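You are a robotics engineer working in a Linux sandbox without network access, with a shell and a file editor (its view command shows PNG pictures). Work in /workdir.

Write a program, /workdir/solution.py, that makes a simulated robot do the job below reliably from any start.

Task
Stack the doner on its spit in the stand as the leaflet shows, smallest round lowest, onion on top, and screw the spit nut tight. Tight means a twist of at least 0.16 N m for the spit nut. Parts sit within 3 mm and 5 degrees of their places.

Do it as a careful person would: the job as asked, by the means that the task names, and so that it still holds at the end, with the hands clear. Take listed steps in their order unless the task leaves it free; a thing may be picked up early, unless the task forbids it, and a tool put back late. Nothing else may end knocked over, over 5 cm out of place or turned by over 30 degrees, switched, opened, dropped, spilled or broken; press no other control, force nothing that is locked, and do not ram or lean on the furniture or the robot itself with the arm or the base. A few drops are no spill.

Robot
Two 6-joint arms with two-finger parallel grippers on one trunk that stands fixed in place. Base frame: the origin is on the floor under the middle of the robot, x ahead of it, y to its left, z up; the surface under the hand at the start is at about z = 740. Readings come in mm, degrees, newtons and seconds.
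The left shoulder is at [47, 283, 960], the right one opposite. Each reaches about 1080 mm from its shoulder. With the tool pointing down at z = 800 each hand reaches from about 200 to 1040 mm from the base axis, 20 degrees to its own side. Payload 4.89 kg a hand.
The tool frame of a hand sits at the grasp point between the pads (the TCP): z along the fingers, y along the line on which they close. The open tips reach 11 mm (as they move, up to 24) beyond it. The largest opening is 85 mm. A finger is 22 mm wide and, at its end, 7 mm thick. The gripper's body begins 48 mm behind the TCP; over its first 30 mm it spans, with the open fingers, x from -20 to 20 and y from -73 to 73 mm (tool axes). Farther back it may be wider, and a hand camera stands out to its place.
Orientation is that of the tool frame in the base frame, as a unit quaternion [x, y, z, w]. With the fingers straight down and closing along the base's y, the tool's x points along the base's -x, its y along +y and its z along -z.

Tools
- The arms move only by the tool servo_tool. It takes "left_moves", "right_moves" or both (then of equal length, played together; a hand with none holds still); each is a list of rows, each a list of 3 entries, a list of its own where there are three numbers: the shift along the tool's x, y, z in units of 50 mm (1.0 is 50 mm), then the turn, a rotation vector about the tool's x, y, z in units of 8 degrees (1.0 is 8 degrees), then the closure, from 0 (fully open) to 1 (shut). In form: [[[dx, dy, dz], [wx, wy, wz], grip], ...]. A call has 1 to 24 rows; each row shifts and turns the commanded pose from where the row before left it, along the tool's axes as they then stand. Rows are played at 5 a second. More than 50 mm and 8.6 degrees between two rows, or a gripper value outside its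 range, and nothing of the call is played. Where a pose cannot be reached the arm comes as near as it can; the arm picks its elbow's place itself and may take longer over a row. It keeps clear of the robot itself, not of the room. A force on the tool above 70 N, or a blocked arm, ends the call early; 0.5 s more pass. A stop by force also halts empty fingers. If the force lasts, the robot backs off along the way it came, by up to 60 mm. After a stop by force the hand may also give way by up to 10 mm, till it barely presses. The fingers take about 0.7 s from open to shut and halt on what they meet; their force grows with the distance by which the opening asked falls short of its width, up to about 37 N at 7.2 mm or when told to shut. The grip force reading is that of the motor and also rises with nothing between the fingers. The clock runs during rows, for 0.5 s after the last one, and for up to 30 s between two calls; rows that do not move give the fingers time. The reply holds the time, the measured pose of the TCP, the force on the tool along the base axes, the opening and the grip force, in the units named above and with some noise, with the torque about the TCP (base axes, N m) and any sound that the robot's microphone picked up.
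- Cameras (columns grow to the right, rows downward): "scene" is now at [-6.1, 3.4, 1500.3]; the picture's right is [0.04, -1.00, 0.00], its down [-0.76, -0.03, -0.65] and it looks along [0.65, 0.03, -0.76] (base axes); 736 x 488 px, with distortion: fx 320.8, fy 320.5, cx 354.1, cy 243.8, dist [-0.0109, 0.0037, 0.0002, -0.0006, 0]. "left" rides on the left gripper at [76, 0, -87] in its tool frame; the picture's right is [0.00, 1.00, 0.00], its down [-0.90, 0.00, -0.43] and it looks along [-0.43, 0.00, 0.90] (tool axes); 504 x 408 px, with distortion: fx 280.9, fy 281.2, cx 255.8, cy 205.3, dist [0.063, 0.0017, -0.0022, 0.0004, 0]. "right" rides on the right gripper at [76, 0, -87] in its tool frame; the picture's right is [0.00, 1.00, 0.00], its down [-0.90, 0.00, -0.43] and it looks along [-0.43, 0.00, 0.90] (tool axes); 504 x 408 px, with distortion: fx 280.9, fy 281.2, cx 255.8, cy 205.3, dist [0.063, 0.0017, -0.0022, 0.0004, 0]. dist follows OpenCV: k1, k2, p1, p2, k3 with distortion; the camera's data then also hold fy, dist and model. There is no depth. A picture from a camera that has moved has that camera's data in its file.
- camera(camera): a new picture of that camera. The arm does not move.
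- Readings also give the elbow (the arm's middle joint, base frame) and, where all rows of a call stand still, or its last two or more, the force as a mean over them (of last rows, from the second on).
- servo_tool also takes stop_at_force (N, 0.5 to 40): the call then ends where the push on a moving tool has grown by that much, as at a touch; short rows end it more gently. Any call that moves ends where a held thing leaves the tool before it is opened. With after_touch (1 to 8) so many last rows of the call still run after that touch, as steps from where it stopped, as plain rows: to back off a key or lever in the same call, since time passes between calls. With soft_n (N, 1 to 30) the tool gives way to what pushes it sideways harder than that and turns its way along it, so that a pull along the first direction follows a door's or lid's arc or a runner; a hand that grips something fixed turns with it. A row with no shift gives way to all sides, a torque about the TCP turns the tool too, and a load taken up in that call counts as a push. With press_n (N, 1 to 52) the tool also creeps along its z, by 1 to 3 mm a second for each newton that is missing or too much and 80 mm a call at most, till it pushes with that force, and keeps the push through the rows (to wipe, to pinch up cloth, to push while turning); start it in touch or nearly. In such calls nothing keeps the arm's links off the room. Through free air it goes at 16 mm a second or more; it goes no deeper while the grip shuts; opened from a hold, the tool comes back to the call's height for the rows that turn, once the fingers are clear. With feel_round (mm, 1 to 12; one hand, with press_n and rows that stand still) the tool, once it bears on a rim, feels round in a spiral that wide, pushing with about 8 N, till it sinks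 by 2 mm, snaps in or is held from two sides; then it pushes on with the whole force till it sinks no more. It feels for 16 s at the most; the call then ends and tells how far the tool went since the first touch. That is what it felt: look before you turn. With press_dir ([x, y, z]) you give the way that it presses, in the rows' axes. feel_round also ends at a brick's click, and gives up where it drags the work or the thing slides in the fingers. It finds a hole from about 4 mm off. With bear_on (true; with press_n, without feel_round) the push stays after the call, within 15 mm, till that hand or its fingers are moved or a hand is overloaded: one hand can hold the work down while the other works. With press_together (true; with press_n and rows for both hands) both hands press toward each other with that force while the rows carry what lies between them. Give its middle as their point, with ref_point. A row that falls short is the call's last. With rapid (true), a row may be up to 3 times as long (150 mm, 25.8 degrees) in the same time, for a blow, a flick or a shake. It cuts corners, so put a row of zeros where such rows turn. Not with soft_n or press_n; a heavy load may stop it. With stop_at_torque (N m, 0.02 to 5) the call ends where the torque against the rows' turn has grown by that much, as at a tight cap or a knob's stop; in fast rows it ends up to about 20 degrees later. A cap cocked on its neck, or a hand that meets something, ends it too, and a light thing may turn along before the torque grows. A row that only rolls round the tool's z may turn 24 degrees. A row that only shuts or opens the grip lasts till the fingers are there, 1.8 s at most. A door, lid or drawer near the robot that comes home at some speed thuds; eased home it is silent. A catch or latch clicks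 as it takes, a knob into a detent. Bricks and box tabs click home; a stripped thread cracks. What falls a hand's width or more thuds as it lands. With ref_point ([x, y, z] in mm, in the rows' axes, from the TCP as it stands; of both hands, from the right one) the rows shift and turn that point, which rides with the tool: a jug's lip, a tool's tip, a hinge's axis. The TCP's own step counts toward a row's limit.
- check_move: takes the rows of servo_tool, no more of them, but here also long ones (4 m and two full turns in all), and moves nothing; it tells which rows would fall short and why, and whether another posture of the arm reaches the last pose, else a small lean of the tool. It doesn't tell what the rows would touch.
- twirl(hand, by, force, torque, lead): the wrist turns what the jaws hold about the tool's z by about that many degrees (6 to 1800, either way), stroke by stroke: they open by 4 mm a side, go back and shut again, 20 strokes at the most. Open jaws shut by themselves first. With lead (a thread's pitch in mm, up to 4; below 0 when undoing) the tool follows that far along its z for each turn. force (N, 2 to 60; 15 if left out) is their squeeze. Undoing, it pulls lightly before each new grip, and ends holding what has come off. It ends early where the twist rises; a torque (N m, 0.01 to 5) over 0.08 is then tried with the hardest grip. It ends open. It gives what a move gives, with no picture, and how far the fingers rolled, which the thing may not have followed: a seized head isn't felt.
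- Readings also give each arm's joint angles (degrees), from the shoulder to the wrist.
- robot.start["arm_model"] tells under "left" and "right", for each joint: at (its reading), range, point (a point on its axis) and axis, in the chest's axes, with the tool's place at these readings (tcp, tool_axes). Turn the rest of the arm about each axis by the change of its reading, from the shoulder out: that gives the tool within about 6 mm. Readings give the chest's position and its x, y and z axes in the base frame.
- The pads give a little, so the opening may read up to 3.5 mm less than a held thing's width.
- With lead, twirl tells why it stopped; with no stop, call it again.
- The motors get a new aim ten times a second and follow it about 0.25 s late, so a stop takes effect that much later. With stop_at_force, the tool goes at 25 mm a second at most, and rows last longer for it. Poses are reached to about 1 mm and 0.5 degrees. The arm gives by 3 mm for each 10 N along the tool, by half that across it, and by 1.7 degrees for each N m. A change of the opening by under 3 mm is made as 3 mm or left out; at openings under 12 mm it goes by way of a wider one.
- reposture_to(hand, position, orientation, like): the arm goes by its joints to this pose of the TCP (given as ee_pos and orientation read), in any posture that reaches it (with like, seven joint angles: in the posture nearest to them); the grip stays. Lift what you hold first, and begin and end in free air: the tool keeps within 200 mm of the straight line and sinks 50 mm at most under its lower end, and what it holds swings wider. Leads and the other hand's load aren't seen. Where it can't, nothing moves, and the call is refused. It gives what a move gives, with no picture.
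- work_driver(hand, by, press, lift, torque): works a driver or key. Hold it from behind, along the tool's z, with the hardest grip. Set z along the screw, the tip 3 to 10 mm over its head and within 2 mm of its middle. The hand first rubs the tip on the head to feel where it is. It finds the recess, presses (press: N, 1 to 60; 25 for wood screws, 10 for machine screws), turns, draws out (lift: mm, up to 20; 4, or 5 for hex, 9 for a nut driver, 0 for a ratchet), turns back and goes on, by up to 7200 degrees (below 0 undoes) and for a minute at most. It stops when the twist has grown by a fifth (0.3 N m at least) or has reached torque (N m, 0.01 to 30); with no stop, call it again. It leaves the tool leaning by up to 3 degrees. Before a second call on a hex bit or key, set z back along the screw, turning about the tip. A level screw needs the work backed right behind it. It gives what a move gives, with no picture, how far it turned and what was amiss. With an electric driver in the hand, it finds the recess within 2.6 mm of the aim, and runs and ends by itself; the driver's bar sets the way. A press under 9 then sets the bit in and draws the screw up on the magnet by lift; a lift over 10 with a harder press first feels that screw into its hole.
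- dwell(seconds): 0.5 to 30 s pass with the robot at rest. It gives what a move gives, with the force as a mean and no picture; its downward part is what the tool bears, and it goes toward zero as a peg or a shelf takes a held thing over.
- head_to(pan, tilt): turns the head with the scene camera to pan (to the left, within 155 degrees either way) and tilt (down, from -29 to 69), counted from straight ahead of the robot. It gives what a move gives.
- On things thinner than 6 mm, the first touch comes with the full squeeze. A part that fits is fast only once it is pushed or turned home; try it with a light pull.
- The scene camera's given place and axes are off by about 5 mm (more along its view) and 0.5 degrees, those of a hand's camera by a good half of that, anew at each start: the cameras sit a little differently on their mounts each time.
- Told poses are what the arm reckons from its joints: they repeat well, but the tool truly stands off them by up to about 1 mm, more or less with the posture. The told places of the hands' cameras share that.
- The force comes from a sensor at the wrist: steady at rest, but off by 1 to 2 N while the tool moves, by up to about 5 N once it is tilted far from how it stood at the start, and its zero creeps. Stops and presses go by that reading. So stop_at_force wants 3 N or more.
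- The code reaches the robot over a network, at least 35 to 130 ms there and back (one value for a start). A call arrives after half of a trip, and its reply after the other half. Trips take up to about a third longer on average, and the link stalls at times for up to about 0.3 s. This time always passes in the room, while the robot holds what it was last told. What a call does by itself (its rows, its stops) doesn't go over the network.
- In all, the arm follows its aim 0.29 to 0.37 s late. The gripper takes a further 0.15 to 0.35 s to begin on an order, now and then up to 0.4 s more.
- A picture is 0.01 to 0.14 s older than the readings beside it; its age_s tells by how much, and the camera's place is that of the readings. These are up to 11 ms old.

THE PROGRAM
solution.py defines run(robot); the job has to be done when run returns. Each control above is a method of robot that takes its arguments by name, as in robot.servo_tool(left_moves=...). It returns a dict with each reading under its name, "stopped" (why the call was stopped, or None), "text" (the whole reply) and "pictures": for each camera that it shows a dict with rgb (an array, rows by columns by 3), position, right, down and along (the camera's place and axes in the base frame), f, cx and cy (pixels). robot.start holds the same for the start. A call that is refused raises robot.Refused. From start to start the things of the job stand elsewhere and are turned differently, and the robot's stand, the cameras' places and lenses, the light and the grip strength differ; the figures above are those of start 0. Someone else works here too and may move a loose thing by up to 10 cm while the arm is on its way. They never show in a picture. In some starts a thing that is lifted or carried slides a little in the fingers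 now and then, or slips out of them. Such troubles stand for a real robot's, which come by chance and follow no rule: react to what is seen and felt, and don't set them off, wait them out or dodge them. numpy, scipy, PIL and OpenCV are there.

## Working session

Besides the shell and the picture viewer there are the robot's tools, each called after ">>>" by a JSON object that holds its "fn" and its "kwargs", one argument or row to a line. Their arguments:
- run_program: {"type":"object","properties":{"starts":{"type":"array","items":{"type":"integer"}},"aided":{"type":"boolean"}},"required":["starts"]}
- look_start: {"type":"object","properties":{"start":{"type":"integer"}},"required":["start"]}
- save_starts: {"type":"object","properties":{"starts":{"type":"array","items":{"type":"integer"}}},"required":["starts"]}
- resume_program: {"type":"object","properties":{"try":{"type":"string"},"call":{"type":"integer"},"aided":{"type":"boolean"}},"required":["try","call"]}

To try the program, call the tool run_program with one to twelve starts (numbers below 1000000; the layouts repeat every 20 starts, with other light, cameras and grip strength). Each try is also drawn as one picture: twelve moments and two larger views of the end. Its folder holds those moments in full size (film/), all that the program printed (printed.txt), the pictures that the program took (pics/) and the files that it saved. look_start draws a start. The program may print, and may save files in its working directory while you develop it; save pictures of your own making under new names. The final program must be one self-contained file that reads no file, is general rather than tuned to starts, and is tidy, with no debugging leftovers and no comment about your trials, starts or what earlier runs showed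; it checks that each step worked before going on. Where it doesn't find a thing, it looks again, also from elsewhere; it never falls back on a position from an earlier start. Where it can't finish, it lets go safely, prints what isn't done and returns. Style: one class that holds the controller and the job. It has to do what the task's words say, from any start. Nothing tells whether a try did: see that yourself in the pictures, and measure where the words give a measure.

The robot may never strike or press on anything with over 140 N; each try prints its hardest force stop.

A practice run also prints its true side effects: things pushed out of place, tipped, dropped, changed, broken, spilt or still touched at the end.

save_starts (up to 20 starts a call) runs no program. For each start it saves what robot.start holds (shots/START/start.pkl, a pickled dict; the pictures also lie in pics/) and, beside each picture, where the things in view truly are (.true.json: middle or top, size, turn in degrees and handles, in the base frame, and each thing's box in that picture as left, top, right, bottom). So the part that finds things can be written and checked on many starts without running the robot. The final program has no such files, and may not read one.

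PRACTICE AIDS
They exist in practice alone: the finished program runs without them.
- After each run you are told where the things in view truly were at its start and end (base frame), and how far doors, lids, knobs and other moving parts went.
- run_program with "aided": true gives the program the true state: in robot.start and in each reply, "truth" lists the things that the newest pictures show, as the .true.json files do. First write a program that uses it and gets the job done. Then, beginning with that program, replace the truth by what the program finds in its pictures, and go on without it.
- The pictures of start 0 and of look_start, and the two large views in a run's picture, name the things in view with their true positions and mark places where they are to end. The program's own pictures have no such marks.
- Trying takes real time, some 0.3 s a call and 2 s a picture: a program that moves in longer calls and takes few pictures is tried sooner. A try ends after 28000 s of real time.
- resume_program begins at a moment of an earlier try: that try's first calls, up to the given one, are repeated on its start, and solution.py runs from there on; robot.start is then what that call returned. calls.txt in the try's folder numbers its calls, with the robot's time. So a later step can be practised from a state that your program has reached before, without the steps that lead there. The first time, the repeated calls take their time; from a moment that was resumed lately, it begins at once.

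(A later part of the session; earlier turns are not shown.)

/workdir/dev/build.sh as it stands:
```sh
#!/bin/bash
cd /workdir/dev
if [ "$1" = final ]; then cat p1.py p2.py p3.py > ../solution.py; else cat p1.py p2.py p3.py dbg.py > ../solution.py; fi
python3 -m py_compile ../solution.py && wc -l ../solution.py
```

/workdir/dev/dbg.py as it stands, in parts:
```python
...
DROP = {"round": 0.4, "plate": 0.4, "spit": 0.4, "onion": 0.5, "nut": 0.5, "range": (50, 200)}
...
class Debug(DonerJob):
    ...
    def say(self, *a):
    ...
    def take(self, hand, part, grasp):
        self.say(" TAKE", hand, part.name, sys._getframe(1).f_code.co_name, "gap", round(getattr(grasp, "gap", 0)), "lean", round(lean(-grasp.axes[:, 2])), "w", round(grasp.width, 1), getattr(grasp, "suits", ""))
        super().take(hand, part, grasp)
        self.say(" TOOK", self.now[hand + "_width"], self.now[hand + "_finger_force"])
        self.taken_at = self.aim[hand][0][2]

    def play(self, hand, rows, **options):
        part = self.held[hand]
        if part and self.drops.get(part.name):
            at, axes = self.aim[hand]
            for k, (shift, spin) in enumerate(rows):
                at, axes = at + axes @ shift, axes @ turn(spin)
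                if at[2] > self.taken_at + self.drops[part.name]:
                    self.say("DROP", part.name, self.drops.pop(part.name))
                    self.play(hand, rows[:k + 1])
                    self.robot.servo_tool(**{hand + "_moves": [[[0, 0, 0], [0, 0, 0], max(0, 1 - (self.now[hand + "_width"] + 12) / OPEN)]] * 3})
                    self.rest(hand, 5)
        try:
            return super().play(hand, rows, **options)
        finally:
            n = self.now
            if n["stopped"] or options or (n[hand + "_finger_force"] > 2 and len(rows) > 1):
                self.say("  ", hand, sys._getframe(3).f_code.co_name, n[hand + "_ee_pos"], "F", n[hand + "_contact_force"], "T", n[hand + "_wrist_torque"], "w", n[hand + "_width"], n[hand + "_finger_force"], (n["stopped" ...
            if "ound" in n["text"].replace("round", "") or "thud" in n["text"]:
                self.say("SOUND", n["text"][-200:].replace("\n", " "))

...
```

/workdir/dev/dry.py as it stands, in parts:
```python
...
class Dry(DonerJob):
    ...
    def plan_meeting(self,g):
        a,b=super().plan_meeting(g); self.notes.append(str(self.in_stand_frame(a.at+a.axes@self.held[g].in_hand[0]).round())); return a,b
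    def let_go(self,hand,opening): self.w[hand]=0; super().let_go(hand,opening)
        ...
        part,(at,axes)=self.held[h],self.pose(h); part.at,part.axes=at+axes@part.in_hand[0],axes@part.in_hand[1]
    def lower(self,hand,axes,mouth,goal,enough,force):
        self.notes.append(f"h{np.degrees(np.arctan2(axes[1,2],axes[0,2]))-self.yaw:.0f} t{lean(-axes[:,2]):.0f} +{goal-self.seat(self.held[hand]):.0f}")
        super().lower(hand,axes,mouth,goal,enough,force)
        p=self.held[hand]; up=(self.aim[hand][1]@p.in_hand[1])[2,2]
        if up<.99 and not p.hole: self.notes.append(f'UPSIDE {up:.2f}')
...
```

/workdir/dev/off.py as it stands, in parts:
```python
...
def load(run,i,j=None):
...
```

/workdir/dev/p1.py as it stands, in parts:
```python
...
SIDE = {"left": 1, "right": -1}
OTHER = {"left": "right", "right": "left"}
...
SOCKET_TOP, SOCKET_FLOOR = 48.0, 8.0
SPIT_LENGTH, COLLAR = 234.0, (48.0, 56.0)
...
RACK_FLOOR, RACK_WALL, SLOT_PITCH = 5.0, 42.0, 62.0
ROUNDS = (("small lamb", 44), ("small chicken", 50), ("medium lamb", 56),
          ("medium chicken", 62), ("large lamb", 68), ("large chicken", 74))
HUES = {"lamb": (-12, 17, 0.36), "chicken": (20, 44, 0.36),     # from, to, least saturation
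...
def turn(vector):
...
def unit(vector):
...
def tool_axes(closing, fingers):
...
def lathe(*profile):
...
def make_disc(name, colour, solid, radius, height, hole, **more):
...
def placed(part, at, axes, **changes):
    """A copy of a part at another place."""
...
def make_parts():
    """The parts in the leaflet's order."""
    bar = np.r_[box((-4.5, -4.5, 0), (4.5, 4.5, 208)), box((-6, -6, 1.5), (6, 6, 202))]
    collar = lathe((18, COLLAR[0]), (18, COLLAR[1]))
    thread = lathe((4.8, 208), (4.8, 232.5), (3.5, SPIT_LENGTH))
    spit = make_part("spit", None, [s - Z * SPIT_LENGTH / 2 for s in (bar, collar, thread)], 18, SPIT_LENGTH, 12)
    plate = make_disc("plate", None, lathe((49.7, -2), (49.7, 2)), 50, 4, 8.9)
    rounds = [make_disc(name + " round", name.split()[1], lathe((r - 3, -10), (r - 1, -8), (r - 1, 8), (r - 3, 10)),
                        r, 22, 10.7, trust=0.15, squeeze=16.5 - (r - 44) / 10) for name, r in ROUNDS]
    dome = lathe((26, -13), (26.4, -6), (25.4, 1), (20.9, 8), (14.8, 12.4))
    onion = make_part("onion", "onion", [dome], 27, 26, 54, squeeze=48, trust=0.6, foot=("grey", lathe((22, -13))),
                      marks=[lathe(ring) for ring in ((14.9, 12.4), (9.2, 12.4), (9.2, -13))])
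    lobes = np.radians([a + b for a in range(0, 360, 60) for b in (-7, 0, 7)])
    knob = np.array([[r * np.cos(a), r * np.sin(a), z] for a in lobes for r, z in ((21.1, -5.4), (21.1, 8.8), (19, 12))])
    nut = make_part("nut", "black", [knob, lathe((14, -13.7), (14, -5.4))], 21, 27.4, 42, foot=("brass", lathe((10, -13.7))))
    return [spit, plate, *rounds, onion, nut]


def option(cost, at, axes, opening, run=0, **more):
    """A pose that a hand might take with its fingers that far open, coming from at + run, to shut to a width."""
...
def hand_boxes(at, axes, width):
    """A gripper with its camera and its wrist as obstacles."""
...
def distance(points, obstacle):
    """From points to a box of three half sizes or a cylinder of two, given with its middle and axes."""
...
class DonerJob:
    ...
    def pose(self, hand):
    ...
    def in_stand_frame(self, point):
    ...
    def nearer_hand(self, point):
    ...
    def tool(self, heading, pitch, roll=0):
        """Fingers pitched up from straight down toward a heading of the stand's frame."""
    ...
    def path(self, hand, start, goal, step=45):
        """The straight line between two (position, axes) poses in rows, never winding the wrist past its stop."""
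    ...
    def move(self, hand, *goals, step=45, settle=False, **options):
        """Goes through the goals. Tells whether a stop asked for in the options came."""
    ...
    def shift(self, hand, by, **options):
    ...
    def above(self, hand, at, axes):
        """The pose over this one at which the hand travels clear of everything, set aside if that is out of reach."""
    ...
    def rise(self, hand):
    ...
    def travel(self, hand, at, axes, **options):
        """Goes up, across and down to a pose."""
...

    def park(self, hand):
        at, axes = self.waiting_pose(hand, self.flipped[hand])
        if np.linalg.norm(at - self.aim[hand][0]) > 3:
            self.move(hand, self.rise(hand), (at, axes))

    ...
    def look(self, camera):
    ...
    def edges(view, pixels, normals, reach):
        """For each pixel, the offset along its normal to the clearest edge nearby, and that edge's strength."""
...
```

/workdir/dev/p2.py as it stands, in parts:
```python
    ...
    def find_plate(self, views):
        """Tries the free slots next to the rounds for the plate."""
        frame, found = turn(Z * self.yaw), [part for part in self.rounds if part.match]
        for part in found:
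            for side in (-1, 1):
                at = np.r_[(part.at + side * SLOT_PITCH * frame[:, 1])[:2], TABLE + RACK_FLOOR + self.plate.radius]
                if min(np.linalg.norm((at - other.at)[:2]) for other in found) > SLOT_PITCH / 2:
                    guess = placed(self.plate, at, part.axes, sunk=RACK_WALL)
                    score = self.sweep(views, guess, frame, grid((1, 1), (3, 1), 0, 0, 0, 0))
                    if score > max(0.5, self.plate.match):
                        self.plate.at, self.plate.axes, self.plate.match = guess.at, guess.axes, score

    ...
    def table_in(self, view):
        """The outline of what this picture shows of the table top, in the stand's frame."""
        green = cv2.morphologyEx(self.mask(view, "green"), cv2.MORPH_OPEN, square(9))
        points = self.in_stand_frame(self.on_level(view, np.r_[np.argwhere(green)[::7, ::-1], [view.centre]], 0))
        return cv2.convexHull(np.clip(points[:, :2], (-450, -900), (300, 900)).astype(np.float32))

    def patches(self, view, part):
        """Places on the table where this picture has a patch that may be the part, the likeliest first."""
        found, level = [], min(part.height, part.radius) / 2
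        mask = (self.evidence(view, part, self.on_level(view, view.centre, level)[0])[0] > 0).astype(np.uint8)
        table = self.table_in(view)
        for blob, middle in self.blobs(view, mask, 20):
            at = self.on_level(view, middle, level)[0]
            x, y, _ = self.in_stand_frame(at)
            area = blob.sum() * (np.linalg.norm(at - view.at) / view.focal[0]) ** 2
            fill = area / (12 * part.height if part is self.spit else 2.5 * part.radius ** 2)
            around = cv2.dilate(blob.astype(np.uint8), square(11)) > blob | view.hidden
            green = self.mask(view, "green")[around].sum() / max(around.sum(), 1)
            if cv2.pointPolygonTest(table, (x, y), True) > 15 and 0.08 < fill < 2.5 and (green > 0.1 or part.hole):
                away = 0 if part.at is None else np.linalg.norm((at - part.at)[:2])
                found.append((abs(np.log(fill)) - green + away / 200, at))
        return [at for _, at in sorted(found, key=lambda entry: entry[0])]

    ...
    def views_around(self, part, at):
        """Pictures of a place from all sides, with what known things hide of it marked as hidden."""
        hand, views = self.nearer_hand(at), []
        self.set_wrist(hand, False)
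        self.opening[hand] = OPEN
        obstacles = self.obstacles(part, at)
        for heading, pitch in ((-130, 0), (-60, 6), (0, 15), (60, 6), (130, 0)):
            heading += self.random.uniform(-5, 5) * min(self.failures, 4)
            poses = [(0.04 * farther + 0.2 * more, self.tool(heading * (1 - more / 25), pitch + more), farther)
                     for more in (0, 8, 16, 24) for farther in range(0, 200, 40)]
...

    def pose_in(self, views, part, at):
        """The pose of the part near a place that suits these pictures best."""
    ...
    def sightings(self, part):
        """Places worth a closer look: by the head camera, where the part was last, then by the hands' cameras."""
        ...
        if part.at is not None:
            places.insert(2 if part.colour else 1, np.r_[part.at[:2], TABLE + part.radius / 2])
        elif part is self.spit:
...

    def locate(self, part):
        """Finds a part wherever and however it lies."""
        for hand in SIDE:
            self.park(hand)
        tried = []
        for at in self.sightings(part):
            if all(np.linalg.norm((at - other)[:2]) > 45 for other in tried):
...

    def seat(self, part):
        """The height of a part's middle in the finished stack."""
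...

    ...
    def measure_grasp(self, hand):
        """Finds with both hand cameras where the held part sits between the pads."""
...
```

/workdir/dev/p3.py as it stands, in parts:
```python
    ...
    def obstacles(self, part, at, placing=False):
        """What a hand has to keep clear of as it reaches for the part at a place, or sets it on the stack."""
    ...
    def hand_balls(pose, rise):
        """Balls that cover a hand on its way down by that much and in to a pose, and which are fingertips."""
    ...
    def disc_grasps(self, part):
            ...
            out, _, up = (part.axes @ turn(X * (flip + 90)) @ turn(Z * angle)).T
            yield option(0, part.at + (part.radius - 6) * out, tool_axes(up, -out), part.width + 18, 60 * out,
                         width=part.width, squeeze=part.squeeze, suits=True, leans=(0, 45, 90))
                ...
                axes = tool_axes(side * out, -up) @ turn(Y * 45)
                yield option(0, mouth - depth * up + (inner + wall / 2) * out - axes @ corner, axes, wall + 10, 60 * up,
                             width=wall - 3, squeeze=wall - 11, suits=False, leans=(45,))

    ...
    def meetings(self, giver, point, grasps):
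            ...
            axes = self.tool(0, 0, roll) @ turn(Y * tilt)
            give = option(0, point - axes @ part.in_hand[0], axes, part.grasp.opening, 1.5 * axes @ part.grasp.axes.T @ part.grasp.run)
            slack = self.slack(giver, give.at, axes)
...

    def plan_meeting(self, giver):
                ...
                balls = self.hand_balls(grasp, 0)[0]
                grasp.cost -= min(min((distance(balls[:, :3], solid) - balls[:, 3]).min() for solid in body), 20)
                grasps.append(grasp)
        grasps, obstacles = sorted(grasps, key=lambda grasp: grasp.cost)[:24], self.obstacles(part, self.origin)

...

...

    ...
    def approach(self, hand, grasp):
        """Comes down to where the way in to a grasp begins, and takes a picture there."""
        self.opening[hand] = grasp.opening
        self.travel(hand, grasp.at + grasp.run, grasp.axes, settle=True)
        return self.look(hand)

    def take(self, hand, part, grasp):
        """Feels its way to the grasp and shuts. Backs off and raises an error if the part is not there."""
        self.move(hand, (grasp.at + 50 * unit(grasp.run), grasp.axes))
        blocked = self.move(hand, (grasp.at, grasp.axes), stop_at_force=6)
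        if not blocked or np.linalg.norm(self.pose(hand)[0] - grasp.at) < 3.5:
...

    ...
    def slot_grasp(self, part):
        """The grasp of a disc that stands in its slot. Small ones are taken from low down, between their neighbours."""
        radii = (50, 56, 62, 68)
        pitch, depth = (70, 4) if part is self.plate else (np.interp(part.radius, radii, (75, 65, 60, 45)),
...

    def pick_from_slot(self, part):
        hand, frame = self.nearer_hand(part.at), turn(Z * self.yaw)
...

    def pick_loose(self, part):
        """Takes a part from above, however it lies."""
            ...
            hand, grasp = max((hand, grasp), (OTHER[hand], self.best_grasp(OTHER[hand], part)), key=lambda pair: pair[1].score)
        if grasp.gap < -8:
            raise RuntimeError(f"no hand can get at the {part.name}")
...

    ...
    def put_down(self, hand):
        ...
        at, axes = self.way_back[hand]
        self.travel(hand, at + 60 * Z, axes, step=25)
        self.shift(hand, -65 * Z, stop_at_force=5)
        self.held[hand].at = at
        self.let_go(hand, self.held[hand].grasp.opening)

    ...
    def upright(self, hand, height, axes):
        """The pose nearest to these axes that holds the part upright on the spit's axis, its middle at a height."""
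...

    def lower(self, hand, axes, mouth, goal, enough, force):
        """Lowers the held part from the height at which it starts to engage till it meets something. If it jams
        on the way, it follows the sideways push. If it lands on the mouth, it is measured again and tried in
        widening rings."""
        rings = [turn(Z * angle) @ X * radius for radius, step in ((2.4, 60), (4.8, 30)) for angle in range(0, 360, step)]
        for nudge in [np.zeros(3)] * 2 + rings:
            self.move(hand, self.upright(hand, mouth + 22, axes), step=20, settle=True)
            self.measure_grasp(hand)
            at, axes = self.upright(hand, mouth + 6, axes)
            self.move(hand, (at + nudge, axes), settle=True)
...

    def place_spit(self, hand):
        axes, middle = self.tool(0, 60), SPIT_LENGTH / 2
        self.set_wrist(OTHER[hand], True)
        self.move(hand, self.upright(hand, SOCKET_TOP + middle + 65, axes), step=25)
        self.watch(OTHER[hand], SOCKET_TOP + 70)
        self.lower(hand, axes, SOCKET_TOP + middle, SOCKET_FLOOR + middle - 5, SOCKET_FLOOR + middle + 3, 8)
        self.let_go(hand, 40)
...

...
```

View /workdir/v/a.png

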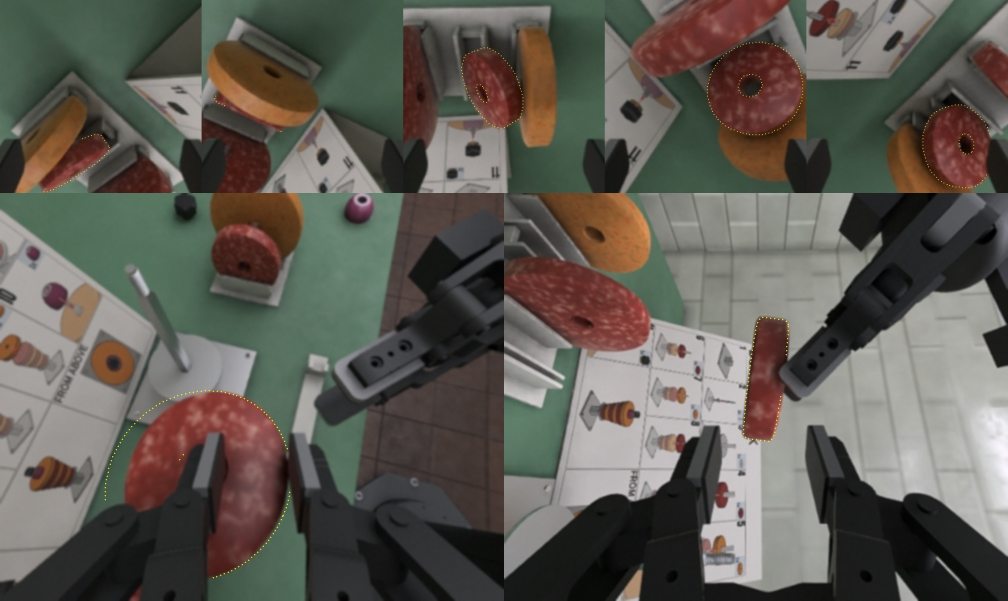

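```bash
cd /workdir/dev && python3 - <<'EOF'
def sub(s, old, new):
    assert s.count(old) == 1, (s.count(old), old)
    return s.replace(old, new)
s=open('p1.py').read()
s=sub(s,'''    plate = make_disc("plate", None, lathe((49.7, -2), (49.7, 2)), 50, 4, 8.9)''','''    plate = make_disc("plate", None, lathe((49.7, -2), (49.7, 2)), 50, 4, 8.9, bite=4, pitch=70)''')
s=sub(s,'''r, 22, 10.7, trust=0.15, squeeze=16.5 - (r - 44) / 10) for name, r in ROUNDS]''','''r, 22, 10.7, bite=bite, pitch=pitch, trust=0.15, squeeze=16.5 - (r - 44) / 10)
              for name, r, bite, pitch in ROUNDS]''')
s=sub(s,'''ROUNDS = (("small lamb", 44), ("small chicken", 50), ("medium lamb", 56),
          ("medium chicken", 62), ("large lamb", 68), ("large chicken", 74))''','''ROUNDS = (("small lamb", 44, 2, 75), ("small chicken", 50, 2, 75),      # radius, depth of the grasp, its pitch in the rack
          ("medium lamb", 56, 6, 65), ("medium chicken", 62, 8, 60),
          ("large lamb", 68, 12, 45), ("large chicken", 74, 12, 45))''')
open('p1.py','w').write(s)

s=open('p3.py').read()
s=sub(s,"(part.radius - 6) * out, tool_axes(up, -out), part.width + 18, 60 * out,","(part.radius - part.bite) * out, tool_axes(up, -out), part.width + 16, 60 * out,")
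s=sub(s,'''            for side in (-1, 1):
                axes = tool_axes(side * out, -up) @ turn(Y * 45)
                yield option(0, mouth - depth * up + (inner + wall / 2) * out - axes @ corner, axes, wall + 10, 60 * up,''','''            for side, run in ((-1, 15 * up), (1, 15 * up), (-1, 15 * up + 30 * Z), (1, 15 * up + 30 * Z)):
                axes = tool_axes(side * out, -up) @ turn(Y * 45)
                yield option(0, mouth - depth * up + (inner + wall / 2) * out - axes @ corner, axes, wall + 10, run,''') if False else s
s=sub(s,"wall + 10, 60 * up,","wall + 10, 20 * up,")
s=sub(s,"1.5 * axes @ part.grasp.axes.T @ part.grasp.run)","90 * axes @ part.grasp.axes.T @ unit(part.grasp.run))")
a=s.index("        radii = (50, 56, 62, 68)"); b=s.index("    def pick_from_slot")
s=s[:a]+'''        axes = self.tool(0, part.pitch, 180)
        return option(0, part.at - (part.radius - part.bite) * axes[:, 2], axes, part.width + 9, -60 * axes[:, 2],
                      width=part.width, squeeze=part.squeeze)

'''+s[b:]
s=sub(s,'''        """Comes down to where the way in to a grasp begins, and takes a picture there."""
        self.opening[hand] = grasp.opening
        self.travel(hand, grasp.at + grasp.run, grasp.axes, settle=True)
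        return self.look(hand)''','''        """Feels its way down to where the way in to a grasp begins, and takes a picture there."""
        self.opening[hand], start = grasp.opening, (grasp.at + grasp.run, grasp.axes)
        self.move(hand, self.rise(hand), self.above(hand, *start))
        if self.move(hand, start, settle=True, stop_at_force=8):
            self.move(hand, self.rise(hand), step=20)
            raise RuntimeError(f"something is in the {hand} hand's way")
        return self.look(hand)''')
s=sub(s,'''        self.move(hand, (grasp.at + 50 * unit(grasp.run), grasp.axes))
''','''        self.move(hand, (grasp.at + 0.8 * grasp.run, grasp.axes))
''')
s=sub(s,"if grasp.gap < -8:","if grasp.gap < -5:")
s=sub(s,"def lower(self, hand, axes, mouth, goal, enough, force):","def lower(self, hand, usual, mouth, goal, enough, force, spins=(0, 0)):")
s=sub(s,'''it is measured again and tried in
        widening rings."""''','''it is measured again and tried
        turned by the spins, then in widening rings."""''')
s=sub(s,'''        for nudge in [np.zeros(3)] * 2 + rings:
            self.move(hand, self.upright(hand, mouth + 22, axes), step=20, settle=True)
            self.measure_grasp(hand)
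            at, axes = self.upright(hand, mouth + 6, axes)''','''        for spin, nudge in [(spin, 0) for spin in spins] + [(0, nudge) for nudge in rings]:
            self.move(hand, self.upright(hand, mouth + 22, turn(Z * spin) @ usual), step=20, settle=True)
            self.measure_grasp(hand)
            at, axes = self.upright(hand, mouth + 6, self.aim[hand][1])''')
s=sub(s,'''        axes, middle = self.tool(0, 60), SPIT_LENGTH / 2
''','''        """Stands the spit in the square socket. A wide grip means that the fingers have the bar by its edges."""
        (offset, lying), slant = self.spit.in_hand, 45 if self.now[hand + "_width"] > 14 else 0
        self.spit.in_hand = offset, tool_axes(Y, unit(lying[:, 2] * (1, 0, 1))) @ turn(Z * slant)
        axes, middle, seat = self.tool(-SIDE[hand] * slant, 60), SPIT_LENGTH / 2, self.seat(self.spit)
''')
s=sub(s,"SOCKET_FLOOR + middle - 5, SOCKET_FLOOR + middle + 3, 8)","seat - 5, seat + 3, 8, (0, -9, 9, -18, 18) if slant else (0, 0))")
open('p3.py','w').write(s)

s=open('p2.py').read()
s=sub(s,"        obstacles = self.obstacles(part, at)\n","        obstacles = self.obstacles(part, at) + [(at, np.eye(3), (part.size + 40, 2 * part.radius))]\n")
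s=sub(s,"(-450, -900), (300, 900)","(-450, -680), (300, 680)")
s=sub(s,"away / 200, at))","min(away / 200, 1.5), at))")
s=sub(s,"places.insert(2 if part.colour else 1,","places.insert(1 if part.colour else 0,")
a=s.index("        tried = []\n        for at in self.sightings"); b=s.index("    def seat(")
s=s[:a]+'''        tried, best = [], placed(part, self.origin, part.axes, match=0.0)
        for at in self.sightings(part):
            if all(np.linalg.norm((at - other)[:2]) > 45 for other in tried):
                self.park(OTHER[self.nearer_hand(at)])
                views = self.views_around(part, at)
                if len(views) > 1:
                    best = max(best, self.pose_in(views, part, at), key=lambda guess: guess.match)
                if best.match > max(0.66 - 0.02 * len(tried), 0.58):
                    part.at, part.axes, part.match = best.at, best.axes, best.match
                    return
                tried.append(at)
        raise LookupError(f"the {part.name} is nowhere in sight")

'''+s[b:]
s=sub(s,'"""Finds a part wherever and however it lies."""','"""Finds a part wherever and however it lies. A doubtful match counts only once other places give none better."""')
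open('p2.py','w').write(s)
s=open('dry.py').read()
s=sub(s,"self.notes.append(str(self.in_stand_frame(a.at+a.axes@self.held[g].in_hand[0]).round()));","B=self.hand_balls(b,0)[0]; self.notes.append(str(self.in_stand_frame(a.at+a.axes@self.held[g].in_hand[0]).round())+' hh%.0f'%min((distance(B[:,:3],o)-B[:,3]).min() for o in hand_boxes(a.at,a.axes,self.now[g+'_width'])));")
open('dry.py','w').write(s)
EOF
python3 - <<'EOF'
import sys; sys.path.insert(0,'/workdir/dev')
from off import *
D=pickle.load(open('/workdir/v/dropped.pkl','rb'))
d=pickle.load(open('/workdir/runs/022_start50/v061.pkl','rb')); at,axes=d['parts'][2][:2]
D.append((10,'small lamb round',at,axes,False)); pickle.dump(D,open('/workdir/v/dropped.pkl','wb'))
EOF
OMP_NUM_THREADS=1 python3 dry2.py 2>&1 | grep  "hh\|slack\|FAIL\|Error" | cut -c1-150
```

```text
TypeError: Dry.lower() takes 7 positional arguments but 8 were given
TypeError: Dry.lower() takes 7 positional arguments but 8 were given
```

```bash
cd /workdir/dev && sed -i 's/def lower(self,hand,axes,mouth,goal,enough,force):/def lower(self,hand,axes,mouth,goal,enough,force,*a):/' dry.py && OMP_NUM_THREADS=1 python3 dry2.py 2>&1 | grep  "hh\|slack\|FAIL\|Error" | sed 's/\[-150.*220.\]//; s/ v5//' | cut -c1-150
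```

```text
12 onion [-132. -362.   13.] t180 1s |o R g32 t0 [-150.   -0.  300.] hh29 L g0 t90 h-120 t10 +-4 
12 nut [-121. -251.   14.] t180 4s |n R g19 t0 [-150.   -0.  300.] hh20 L g0 t90 h-120 t10 +5 
12 plate [-38.  95.   7.] t6 2s |p L g13 t39  hh12 R g0 t90 h10 t90 +18 
12 small lamb rou [-45. 292.  42.] t69 1s |s L g-3 t51  hh21 R g0 t75 h10 t90 +8 
12 medium chicken [-54. 433.  31.] t161 1s |m L g37 t26  hh21 R g0 t90 h30 t90 +8 
15 plate [-77. 108.  18.] t19 1s |p L g29 t26  hh13 R g0 t90 h40 t90 +18 
15 small lamb rou [-34. 327.  71.] t77 1s |s L g2 t56  hh21 R g0 t75 h35 t90 +8 
15 medium lamb ro [-124. -222.   53.] t60 1s |m R g42 t15  hh10 L g0 t90 h-30 t90 +8 
15 medium chicken [-148.  554.   11.] t180 1s |m L g31 t45  hh21 R g0 t90 h30 t90 +8 
15 large chicken  [ -75. -156.   41.] t167 1s |l R g25 t34  hh21 L g0 t90 h-30 t90 +8 
2 nut [-148. -249.   14.] t180 4s |n R g19 t0 [-150.   -0.  300.] hh21 L g0 t90 h-30 t0 +5 
2 plate [-32. 131.  21.] t156 1s |p L g19 t21 [-110.  130.  270.] hh8 R g0 t90 h40 t90 +18 
2 medium chicken [ -8. 455.  13.] t177 1s |m L g27 t42 [-150.   -0.  300.] hh21 R g0 t90 h30 t90 +8 
2 large lamb rou [115. 332.  11.] t180 2s |l L g25 t45 [-110.  130.  270.] hh17 R g0 t90 h30 t90 +8 
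2 large chicken  [ -57. -294.   80.] t91 1s |l R g79 t5  hh55 L g0 t75 h-30 t90 +8 
4 plate [-136.  301.    2.] t0 2s |p L g3 t45 [-150.   -0.  300.] hh6 R g0 t90 h40 t90 +18 
4 medium lamb ro [ -39. -160.   42.] t164 1s |m R g21 t32  hh19 L g0 t90 h-30 t90 +8 
4 medium chicken [-71. 416.  34.] t24 1s |m L g25 t21 [-110.  130.  270.] hh15 R g0 t90 h30 t90 +8 
4 large chicken  [ -24. -276.   80.] t137 1s |l R g45 t4 [-150.   -0.  300.] hh21 L g0 t90 h-30 t90 +8 
6 small lamb rou [-197.  192.   44.] t89 1s |s L g83 t1  hh16 R g0 t60 h35 t90 +8 
6 medium chicken [-40. 285.  86.] t64 1s |m L g32 t19 [-150.    0.  300.] hh21 R g0 t90 h30 t90 +8 
6 large chicken  [-237. -280.   11.] t180 1s |l v4 R g29 t45  hh21 L g0 t90 h-30 t90 +8 
7 medium lamb ro [ -31. -160.   35.] t152 1s |m R g21 t17 [-150.   -0.  300.] hh9 L g0 t90 h-30 t90 +8 
7 large chicken  [  19. -109.   42.] t19 1s |l R g14 t28 [-150.   -0.  300.] hh25 L g0 t90 h-30 t90 +8 
10 small lamb rou [-27. 329.  64.] t51 1s |s L g16 t6 [-110.  130.  270.] hh13 R g0 t90 h35 t90 +8 
```

```bash
cd /workdir/dev && cat > ed.py <<'EOF'
def sub(s, old, new):
    assert s.count(old) == 1, (s.count(old), old)
    return s.replace(old, new)
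def edit(name, *pairs):
    s=open('/workdir/dev/'+name).read()
    for old,new in zip(pairs[::2],pairs[1::2]):
        if isinstance(old,tuple):
            a=s.index(old[0]); b=s.index(old[1],a); s=s[:a]+new+s[b:]
        else: s=sub(s,old,new)
    open('/workdir/dev/'+name,'w').write(s)
EOF
python3 - <<'EOF'
from ed import *
edit('p1.py','''    def park(self, hand):''','''    def descend(self, hand, at, axes, force):
        """Goes up and across, and feels its way down to a pose. Tells whether it met something."""
        self.move(hand, self.rise(hand), self.above(hand, at, axes))
        return self.move(hand, (at, axes), settle=True, stop_at_force=force)

    def park(self, hand):''')
edit('p3.py',('        """Feels its way down to where','            self.move(hand, self.rise(hand), step=20)'),'''        """Comes down to where the way in to a grasp begins, and takes a picture there."""
        self.opening[hand] = grasp.opening
        if self.descend(hand, grasp.at + grasp.run, grasp.axes, 8):
''',
'''        self.travel(hand, at + 60 * Z, axes, step=25)
        self.shift(hand, -65 * Z, stop_at_force=5)
''','''        self.descend(hand, at - 30 * Z, axes, 5)
''',
'''                grasp.cost -= min(min((distance(balls[:, :3], solid) - balls[:, 3]).min() for solid in body), 20)
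''','''                gap = min((distance(balls[:, :3], solid) - balls[:, 3]).min() for solid in body)
                grasp.cost -= min(gap, 20) + 2 * min(gap, 8)
''')
edit('dbg.py','''        self.taken_at = self.aim[hand][0][2]
''','''        self.gone = 0
''',('            at, axes = self.aim[hand]\n            for k','                    self.say("DROP"'),'''            for k, (shift, spin) in enumerate(rows):
                self.gone += np.linalg.norm(shift)
                if self.gone > self.drops[part.name]:
''')
EOF
sed -i 's/^DROP = .*/DROP = {"round": 0.4, "plate": 0.5, "spit": 0.5, "onion": 0.4, "nut": 0.4, "range": (200, 340)}/' dbg.py && ./build.sh && OMP_NUM_THREADS=1 python3 dry3.py 200 340 2>&1 | grep -v clear_hands | cut -c1-170 | tail -30
```

```text
1536 ../solution.py
140 6
#208 17 nut [-198. -528.   22.] t72 1s |n v5 R g17 t52 h60 t20 +5
#223 6 nut [-249. -446.   22.] t75 1s |n v5 R g25 t26 [-150.    0.  220.] hh-3 L g0 t55 h-30 t0 +5
     ('nut', 'views_around', 'right') slack -3 gap -39 
#249 14 onion [  11. -122.   28.] t80 1s |o v5 R g24 t11 [-150.   -0.  220.] hh-6 L g0 t45 h-60 t30 +-4
     ('onion', 'take', 'left') slack 44 gap -6 
#252 16 spit [-212.  105.   14.] t94 1s |s v5 L g1 t34 h0 t60 +-5
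     ('spit', 'descend', 'left') slack -3 gap 1
     ('spit', 'place_spit', 'left') slack -4 gap 23 
#266 7 spit [-164.  -58.   14.] t94 1s |s v5 R g-0 t34 h-0 t60 +-5 
#296 1 small lamb rou [-247.  252.   11.] t0 1s |s v5 L g32 t45 [-150.    0.  220.] hh5 R g0 t90 h35 t90 +8
     ('small lamb round', 'hand_over1157', 'left') slack 25 gap 2 
```

>>> {"fn": "run_program", "kwargs": {
  "starts": [47,48,49,51,52,53],
  "aided": true
}}

```text
start 47: the program ran to its end; ended at 1006 s after 517 calls; force stops 1, the hardest at 70 N; side effects: dn round4 was dropped, not set down; dn round0 was dropped, not set down; dn round2 was dropped, not set down; picture: runs/023_start47/film.png
truly, at the start (base frame, mm): doner spit middle [583.0, 55.0, 768.0], turned 93.0 degrees; spit plate middle [723.0, 255.0, 795.0], turned 3.0 degrees; small lamb round middle [717.0, 379.0, 789.0], turned 3.0 degrees; small chicken round middle [749.0, -252.0, 795.0], turned 3.0 degrees; medium lamb round middle [743.0, -128.0, 801.0], turned 3.0 degrees; medium chicken round middle [714.0, 441.0, 807.0], turned 3.0 degrees; large lamb round middle [720.0, 317.0, 813.0], turned 3.0 degrees; large chicken round middle [746.0, -190.0, 819.0], turned 3.0 degrees; cored onion half middle [548.0, -116.0, 753.0], turned -168.0 degrees; spit nut middle [764.0, -321.0, 754.0], turned -87.0 degrees
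truly, at the end (base frame, mm): spit plate middle [762.0, 72.0, 806.0], turned -65.0 degrees; small lamb round middle [763.0, 72.0, 819.0], turned -62.0 degrees; small chicken round middle [763.0, 72.0, 841.0], turned -65.0 degrees; medium lamb round middle [763.0, 72.0, 863.0], turned -177.0 degrees; medium chicken round middle [762.0, 73.0, 885.0], turned -76.0 degrees; large lamb round middle [761.0, 72.0, 907.0], turned 174.0 degrees; large chicken round middle [762.0, 73.0, 929.0], turned -6.0 degrees; cored onion half middle [763.0, 72.0, 953.0], turned -137.0 degrees; spit nut middle [762.0, 73.0, 982.0], turned 146.0 degrees
                                                                                                                                                                                                                                                                                                                                                                                                                                                                                                                                                                                                                                                                                                                                                                                                                                                                                                                                                                                                                                                                                                                                                                                                                                                                                                                                                                                                                                                                                                                                                                                                                                                                                                                                                                                                                           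                                                                                                                                                                                                                                                                                                                                                                                                                                                                                                                                                                                                                                                                                                                                                                       |

start 48: the program ran to its end; ended at 1232 s after 593 calls; force stops 0; side effects: dn round5 was dropped, not set down; dn plate was dropped, not set down; dn spit was dropped, not set down; picture: runs/023_start48/film.png
truly, at the start (base frame, mm): doner spit middle [458.0, -23.0, 768.0], turned 91.0 degrees; spit plate middle [605.0, 171.0, 795.0], turned 1.0 degrees; small lamb round middle [604.0, 295.0, 789.0], turned 1.0 degrees; small chicken round middle [611.0, -337.0, 795.0], turned 1.0 degrees; medium lamb round middle [610.0, -213.0, 801.0], turned 1.0 degrees; medium chicken round middle [603.0, 357.0, 807.0], turned 1.0 degrees; large lamb round middle [605.0, 233.0, 813.0], turned 1.0 degrees; large chicken round middle [611.0, -275.0, 819.0], turned 1.0 degrees; cored onion half middle [780.0, -37.0, 753.0], turned -129.0 degrees; spit nut middle [452.0, -186.0, 754.0], turned -93.0 degrees
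truly, at the end (base frame, mm): spit plate middle [637.0, -13.0, 806.0], turned 150.0 degrees; small lamb round middle [639.0, -12.0, 819.0], turned -107.0 degrees; small chicken round middle [638.0, -12.0, 841.0], turned -76.0 degrees; medium lamb round middle [636.0, -12.0, 863.0], turned -31.0 degrees; medium chicken round middle [637.0, -13.0, 885.0], turned 99.0 degrees; large lamb round middle [637.0, -12.0, 907.0], turned -66.0 degrees; large chicken round middle [636.0, -12.0, 929.0], turned 116.0 degrees; cored onion half middle [638.0, -12.0, 953.0], turned 2.0 degrees; spit nut middle [638.0, -12.0, 982.0], turned 85.0 degrees
                                                                                                                                                                                                                                                                                                                                                                                                                                                                                                                                                                                                                                                                                                                                                                                                                                                                                                                                                                                                                                                                                                                                                                                                                                                                                                                                                                                                                                                                                                                                                                                                                                                                                                                                                                                                                      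                                                                                                                                                                                                                                                                                                                                                                                                                                                                                                                                                                                                                                                                                                                                                                            |

start 49: the program ran to its end; ended at 761 s after 348 calls; force stops 0; side effects: dn spit on the floor; picture: runs/023_start49/film.png
truly, at the start (base frame, mm): doner spit middle [575.0, 63.0, 768.0], turned 95.0 degrees; spit plate middle [709.0, 267.0, 795.0], turned 5.0 degrees; small lamb round middle [699.0, 391.0, 789.0], turned 5.0 degrees; small chicken round middle [750.0, -239.0, 795.0], turned 5.0 degrees; medium lamb round middle [740.0, -116.0, 801.0], turned 5.0 degrees; medium chicken round middle [694.0, 452.0, 807.0], turned 5.0 degrees; large lamb round middle [704.0, 329.0, 813.0], turned 5.0 degrees; large chicken round middle [745.0, -177.0, 819.0], turned 5.0 degrees; cored onion half middle [678.0, -39.0, 753.0], turned 21.0 degrees; spit nut middle [647.0, -281.0, 754.0], turned 159.0 degrees
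truly, at the end (base frame, mm): spit plate middle [709.0, 267.0, 795.0], turned 5.0 degrees; small lamb round middle [699.0, 391.0, 789.0], turned 5.0 degrees; small chicken round middle [750.0, -239.0, 795.0], turned 5.0 degrees; medium lamb round middle [740.0, -116.0, 801.0], turned 5.0 degrees; medium chicken round middle [694.0, 452.0, 807.0], turned 5.0 degrees; large lamb round middle [704.0, 329.0, 813.0], turned 5.0 degrees; large chicken round middle [745.0, -177.0, 819.0], turned 5.0 degrees; cored onion half middle [678.0, -39.0, 753.0], turned 21.0 degrees; spit nut middle [647.0, -281.0, 754.0], turned 159.0 degrees
                                                                                                                                                                                                                                                                                                                                                                                                                                                                                                                                                                                                                                                                                                                                                                                                                                                                                                                                                                                                                                                                                                                                                                                                                                                                                                                                                                                                                                                                                                                                                                                                                                                                                                                                                                                                                              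                                                                                                                                                                                                                                                                                                                                                                                                                                                                                                                                                                                                                                                                                                                                                                    |

start 51: the program ran to its end; ended at 614 s after 294 calls; force stops 0; side effects: none; picture: runs/023_start51/film.png
truly, at the start (base frame, mm): doner spit middle [455.0, 52.0, 768.0], turned 92.0 degrees; spit plate middle [598.0, 249.0, 795.0], turned 2.0 degrees; small lamb round middle [594.0, 373.0, 789.0], turned 2.0 degrees; small chicken round middle [615.0, -258.0, 795.0], turned 2.0 degrees; medium lamb round middle [611.0, -134.0, 801.0], turned 2.0 degrees; medium chicken round middle [592.0, 435.0, 807.0], turned 2.0 degrees; large lamb round middle [596.0, 311.0, 813.0], turned 2.0 degrees; large chicken round middle [613.0, -196.0, 819.0], turned 2.0 degrees; cored onion half middle [603.0, -42.0, 753.0], turned -22.0 degrees; spit nut middle [639.0, -314.0, 754.0], turned -29.0 degrees
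truly, at the end (base frame, mm): doner spit middle [634.0, 67.0, 865.0], turned 2.0 degrees; spit plate middle [634.0, 67.0, 806.0], turned -91.0 degrees; small lamb round middle [633.0, 67.0, 819.0], turned -98.0 degrees; small chicken round middle [633.0, 66.0, 841.0], turned -25.0 degrees; medium lamb round middle [632.0, 67.0, 863.0], turned 169.0 degrees; medium chicken round middle [217.0, 54.0, 57.0], turned 113.0 degrees; large lamb round middle [596.0, 311.0, 814.0], turned 2.0 degrees; large chicken round middle [613.0, -196.0, 819.0], turned 2.0 degrees; cored onion half middle [634.0, -45.0, 753.0], turned -36.0 degrees; spit nut middle [639.0, -314.0, 754.0], turned -29.0 degrees
                                                                                                                                                                                                                                                                                                                                                                                                                                                                                                                                                                                                                                                                                                                                                                                                                                                                                                                                                                                                                                                                                                                                                                                                                                                                                                                                                                                                                                                                                                                                                                                                                                                                                                                                                               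                                                                                                                                                                                                                                                                                                                                                                                                                                                                                                                                                                                                                                                                                                                                                                                                                                   |

start 52: the program ran to its end; ended at 1479 s after 696 calls; force stops 0; side effects: dn round4 was dropped, not set down; dn round3 was dropped, not set down; dn spit was dropped, not set down; dn round1 was dropped, not set down; dn round2 was dropped, not set down; dn round5 was dropped, not set down; picture: runs/023_start52/film.png
truly, at the start (base frame, mm): doner spit middle [493.0, 51.0, 768.0], turned 92.0 degrees; spit plate middle [637.0, 249.0, 795.0], turned 2.0 degrees; small lamb round middle [633.0, 373.0, 789.0], turned 2.0 degrees; small chicken round middle [653.0, -259.0, 795.0], turned 2.0 degrees; medium lamb round middle [649.0, -135.0, 801.0], turned 2.0 degrees; medium chicken round middle [631.0, 435.0, 807.0], turned 2.0 degrees; large lamb round middle [635.0, 311.0, 813.0], turned 2.0 degrees; large chicken round middle [651.0, -197.0, 819.0], turned 2.0 degrees; cored onion half middle [577.0, -334.0, 753.0], turned 74.0 degrees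; spit nut middle [462.0, -126.0, 754.0], turned -32.0 degrees
truly, at the end (base frame, mm): spit plate middle [672.0, 66.0, 806.0], turned 162.0 degrees; small lamb round middle [672.0, 67.0, 819.0], turned -98.0 degrees; small chicken round middle [672.0, 67.0, 841.0], turned -160.0 degrees; medium lamb round middle [672.0, 66.0, 863.0], turned 47.0 degrees; medium chicken round middle [673.0, 67.0, 885.0], turned -120.0 degrees; large lamb round middle [672.0, 66.0, 907.0], turned 107.0 degrees; large chicken round middle [672.0, 67.0, 929.0], turned 111.0 degrees; cored onion half middle [672.0, 65.0, 953.0], turned -33.0 degrees; spit nut middle [673.0, 66.0, 982.0], turned 144.0 degrees
                                                                                                                                                                                                                                                                                                                                                                                                                                                                                                                                                                                                                                                                                                                                                                                                                                                                                                                                                                                                                                                                                                                                                                                                                                                                                                                                                                                                                                                                                                                                                                                                                                                                                                                                                            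                                                                                                                                                                                                                                                                                                                                                                                                                                                                                                                                                                                                                                                                                                                                                                                                                                      |

start 53: the program ran to its end; ended at 350 s after 163 calls; force stops 0; side effects: dn spit on the floor; picture: runs/023_start53/film.png
truly, at the start (base frame, mm): doner spit middle [464.0, -19.0, 768.0], turned 97.0 degrees; spit plate middle [590.0, 190.0, 795.0], turned 7.0 degrees; small lamb round middle [576.0, 313.0, 789.0], turned 7.0 degrees; small chicken round middle [651.0, -314.0, 795.0], turned 7.0 degrees; medium lamb round middle [636.0, -191.0, 801.0], turned 7.0 degrees; medium chicken round middle [568.0, 375.0, 807.0], turned 7.0 degrees; large lamb round middle [583.0, 252.0, 813.0], turned 7.0 degrees; large chicken round middle [643.0, -253.0, 819.0], turned 7.0 degrees; cored onion half middle [468.0, -217.0, 753.0], turned 57.0 degrees; spit nut middle [630.0, -390.0, 754.0], turned -76.0 degrees; leaflet middle [871.0, 87.0, 873.0], turned -90.0 degrees
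truly, at the end (base frame, mm): spit plate middle [590.0, 190.0, 795.0], turned 7.0 degrees; small lamb round middle [576.0, 313.0, 789.0], turned 7.0 degrees; small chicken round middle [651.0, -314.0, 795.0], turned 7.0 degrees; medium lamb round middle [636.0, -191.0, 801.0], turned 7.0 degrees; medium chicken round middle [568.0, 375.0, 807.0], turned 7.0 degrees; large lamb round middle [583.0, 252.0, 813.0], turned 7.0 degrees; large chicken round middle [643.0, -253.0, 819.0], turned 7.0 degrees; cored onion half middle [468.0, -217.0, 753.0], turned 57.0 degrees; spit nut middle [630.0, -390.0, 754.0], turned -76.0 degrees
                                                                                                                                                                                                                                                                                                                                                                                                                                                                                                                                                                                                                                                                                                                                                                                                                                                                                                                                                                                                                                                                                                                                                                                                                                                                                                                                                                                                                                                                                                                                                                                                                                                                                                                                                                                                                             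                                                                                                                                                                                                                                                                                                                                                                                                                                                                                                                                                                                                                                                                                                                                                                     |
```

```bash
cd /workdir && cat > dev/rec.sh <<'EOF'
#!/bin/bash
for d in /workdir/runs/$1_start*; do echo "== ${d##*/}"; grep -a "DROP\|TROUBLE\|TAKE.*\(loose\|over\)\|POSE\|not done" $d/printed.txt | grep -av "slipped out" | sed 's/^\[[^]]*\] *//; s/\[[0-9, ]*\] m/m/; s/  */ /g; s/ round//' | cut -c1-${2:-130} | awk '/DROP|TROUBLE/{on=1} on' | grep -av "TAKE right \(onion\|nut\) pick_loose.*True" | grep -av "POSE \(onion\|nut\).*lean 0 .*tilt 0" | grep -av "POSE.* m0.[0-4]" | grep -av "^DROP\|hand_over gap"; done
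EOF
chmod +x dev/rec.sh; dev/rec.sh 023; grep -a -B6 -A3 "passed its limit" runs/023_start47/printed.txt | sed 's/  */ /g' | cut -c1-230 | head -14
```

```text
== 023_start47
POSE small lamb m0.91 [55. 64. 17.] lean 180 err [ 1.56 -0.32 -1.72] tilt 0
TAKE left small lamb pick_loose gap 11 lean 45 w 32.1 False
POSE medium lamb m0.85 [ -42. -222. 80.] lean 61 err [-0.07 0.24 -0.53] tilt 118
TAKE right medium lamb pick_loose gap 34 lean 16 w 44.1 False
POSE large lamb m0.94 [-92. 85. 17.] lean 174 err [ 1.54 0.58 -1.49] tilt 174
TAKE left large lamb pick_loose gap 26 lean 42 w 56.1 False
== 023_start48
POSE spit m0.62 [-183. -19. 24.] lean 86 err [-1.51 20.46 -2.33] tilt 86
POSE spit m0.68 [-183. -40. 26.] lean 86 err [-1.07 -0.15 0.44] tilt 86
TAKE right spit pick_loose gap 21 lean 26 w 12 True
POSE plate m0.95 [ 46. 131. 5.] lean 175 err [ 0.9 -0.82 -0.5 ] tilt 4
TAKE right plate pick_loose gap 4 lean 41 w 40.4 False
POSE plate m0.86 [ 60. 321. 20.] lean 158 err [ 0.22 -1.16 -0.13] tilt 22
TAKE left plate pick_loose gap 4 lean 29 w 40.4 False
POSE medium chicken m0.98 [-42. 362. 46.] lean 0 err [-0.3 -0.92 -0.78] tilt 0
TAKE left medium chicken pick_loose gap 14 lean 45 w 50.1 False
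POSE large chicken m0.95 [ -75. -133. 74.] lean 90 err [ 0.39 0.2 -0.04] tilt 90
TAKE right large chicken pick_loose gap 65 lean 1 w 22 True
== 023_start49
POSE spit m0.61 [209. 153. 10.] lean 90
POSE spit m0.60 [185. 61. 8.] lean 90
TROUBLE RuntimeError no hand can get at the spit ['install', 'fetch', 'pick_loose']
POSE spit m0.60 [212. 153. 5.] lean 91
POSE spit m0.59 [209. 155. 11.] lean 90
POSE spit m0.56 [177. 34. 10.] lean 93
POSE spit m0.61 [180. 33. 6.] lean 88
TROUBLE RuntimeError no hand can get at the spit ['install', 'fetch', 'pick_loose']
POSE spit m0.56 [177. 43. 16.] lean 94
POSE spit m0.62 [179. 33. 7.] lean 88
POSE spit m0.61 [210. 148. 7.] lean 89
TROUBLE RuntimeError no hand can get at the spit ['install', 'fetch', 'pick_loose']
POSE spit m0.57 [182. 55. 11.] lean 92
POSE spit m0.59 [182. 33. 3.] lean 86
POSE spit m0.52 [171. 37. 21.] lean 88
POSE spit m0.62 [211. 153. 6.] lean 91
TROUBLE RuntimeError no hand can get at the spit ['install', 'fetch', 'pick_loose']
POSE spit m0.59 [212. 153. 3.] lean 90
POSE spit m0.59 [209. 154. 11.] lean 91
POSE spit m0.51 [172. 13. 14.] lean 94
POSE spit m0.62 [183. 57. 9.] lean 91
TROUBLE RuntimeError no hand can get at the spit ['install', 'fetch', 'pick_loose']
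POSE spit m0.59 [182. 37. -0.] lean 90
POSE spit m0.57 [182. 59. 12.] lean 90
POSE spit m0.54 [208. 156. 14.] lean 90
POSE spit m0.55 [174. 29. 10.] lean 93
TROUBLE RuntimeError no hand can get at the spit ['install', 'fetch', 'pick_loose']
not done: spit, plate, small lamb, small chicken round, medium lamb round, medium chicken round, large lamb round, large chicken r
== 023_start51
POSE medium lamb m0.95 [ -50. -107. 28.] lean 20 err [ 1.37 0.25 -0.91] tilt 161
TAKE right medium lamb pick_loose gap 7 lean 40 w 44.1 False
POSE medium chicken m0.55 [-24. 248. 76.] lean 90
TROUBLE LookupError the medium chicken is nowhere in sight ['install', 'fetch', 'locate']
not done: medium chicken, large lamb round, large chicken round, onion, nut
== 023_start52
POSE spit m0.60 [-182. -15. 23.] lean 84 err [-2.66 23.72 -2.69] tilt 86
POSE spit m0.67 [-182. -40. 27.] lean 86 err [-1.11 -0.48 1.04] tilt 86
TAKE right spit pick_loose gap 22 lean 26 w 12 True
POSE plate m0.81 [-69. 51. 10.] lean 1 err [ 0.37 0.01 -0.06] tilt 180
TAKE left plate pick_loose gap -4 lean 46 w 40.4 False
POSE small chicken m0.81 [ -20. -302. 73.] lean 58 err [-0.69 0.25 -0.92] tilt 59
TAKE right small chicken pick_loose gap 33 lean 13 w 38.1 False
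POSE medium lamb m0.94 [-110. -49. 15.] lean 5 err [-0.1 0.13 -0.54] tilt 175
TAKE right medium lamb pick_loose gap 19 lean 47 w 44.1 False
POSE medium chicken m0.89 [-25. 271. 96.] lean 103 err [-0.06 1.03 0.59] tilt 103
TAKE left medium chicken pick_loose gap 20 lean 32 w 50.1 False
POSE large lamb m0.94 [-63. 92. 43.] lean 150 err [ 0.14 -0.15 -1.25] tilt 149
TAKE left large lamb pick_loose gap 24 lean 43 w 56.1 False
POSE large chicken m0.97 [ -42. -157. 37.] lean 21 err [-0.09 -0.23 -0.14] tilt 158
TAKE right large chicken pick_loose gap 23 lean 24 w 62.1 False
== 023_start53
POSE spit m0.54 [144. 24. 3.] lean 87
POSE spit m0.57 [159. 151. 6.] lean 90
POSE spit m0.54 [157. 151. 11.] lean 89
TROUBLE LookupError the spit is nowhere in sight ['install', 'fetch', 'locate']
not done: spit, plate, small lamb, small chicken round, medium lamb round, medium chicken round, large lamb round, large chicken r
[ 563.7 804] ===== large lamb round [ 694.31 203.14 1017.6 ] 0.0
[ 587.8 830] POSE large lamb round [75, 76, 77, 78, 79] m0.94 [-92. 85. 17.] lean 174 err [ 1.54 0.58 -1.49] tilt 174
[ 604.3 845] left descend [647.5, 190.8, 800.0] F [1.7, 0.5, -0.2] T [-0.09, 0.22, -0.06] w 69.1 0.0 
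[ 604.3 845] fit pick_loose large lamb round [80] 0.97 [665.08 152.76 756.51] by [0.54 0.19 0. ] axis [ 0.1 -0.03 -0.99] err [-0.92 -0.24 -1.49] tilt 174
[ 604.3 845] TAKE left large lamb round pick_loose gap 26 lean 42 w 56.1 False
[ 606.5 848] left take [647.8, 189.7, 780.3] F [1.4, 0.1, 0.0] T [-0.02, 0.16, -0.08] w 69.1 0.1 
[ 608.1 850] left take [648.4, 191.2, 781.8] F [1.8, -0.2, 0.6] T [0.11, 0.22, -0.16] w 54.0 30.3 stopped in row 1 (left hand): the force on the tool passed its limit at 70 N (the readings are from after the 
[ 609.8 853] TOOK 54.5 25.8
[ 611.1 855] left shift [648.1, 189.8, 793.9] F [1.7, 0.1, -3.8] T [0.05, 0.29, -0.11] w 54.5 25.4 
[ 612.4 857] left shift [643.3, 195.3, 794.7] F [3.7, 1.1, -3.0] T [0.04, 0.27, -0.05] w 54.5 24.3 stopped in row 1 (left hand): the force on the tool changed by as much as was asked; the commanded pose now li
```

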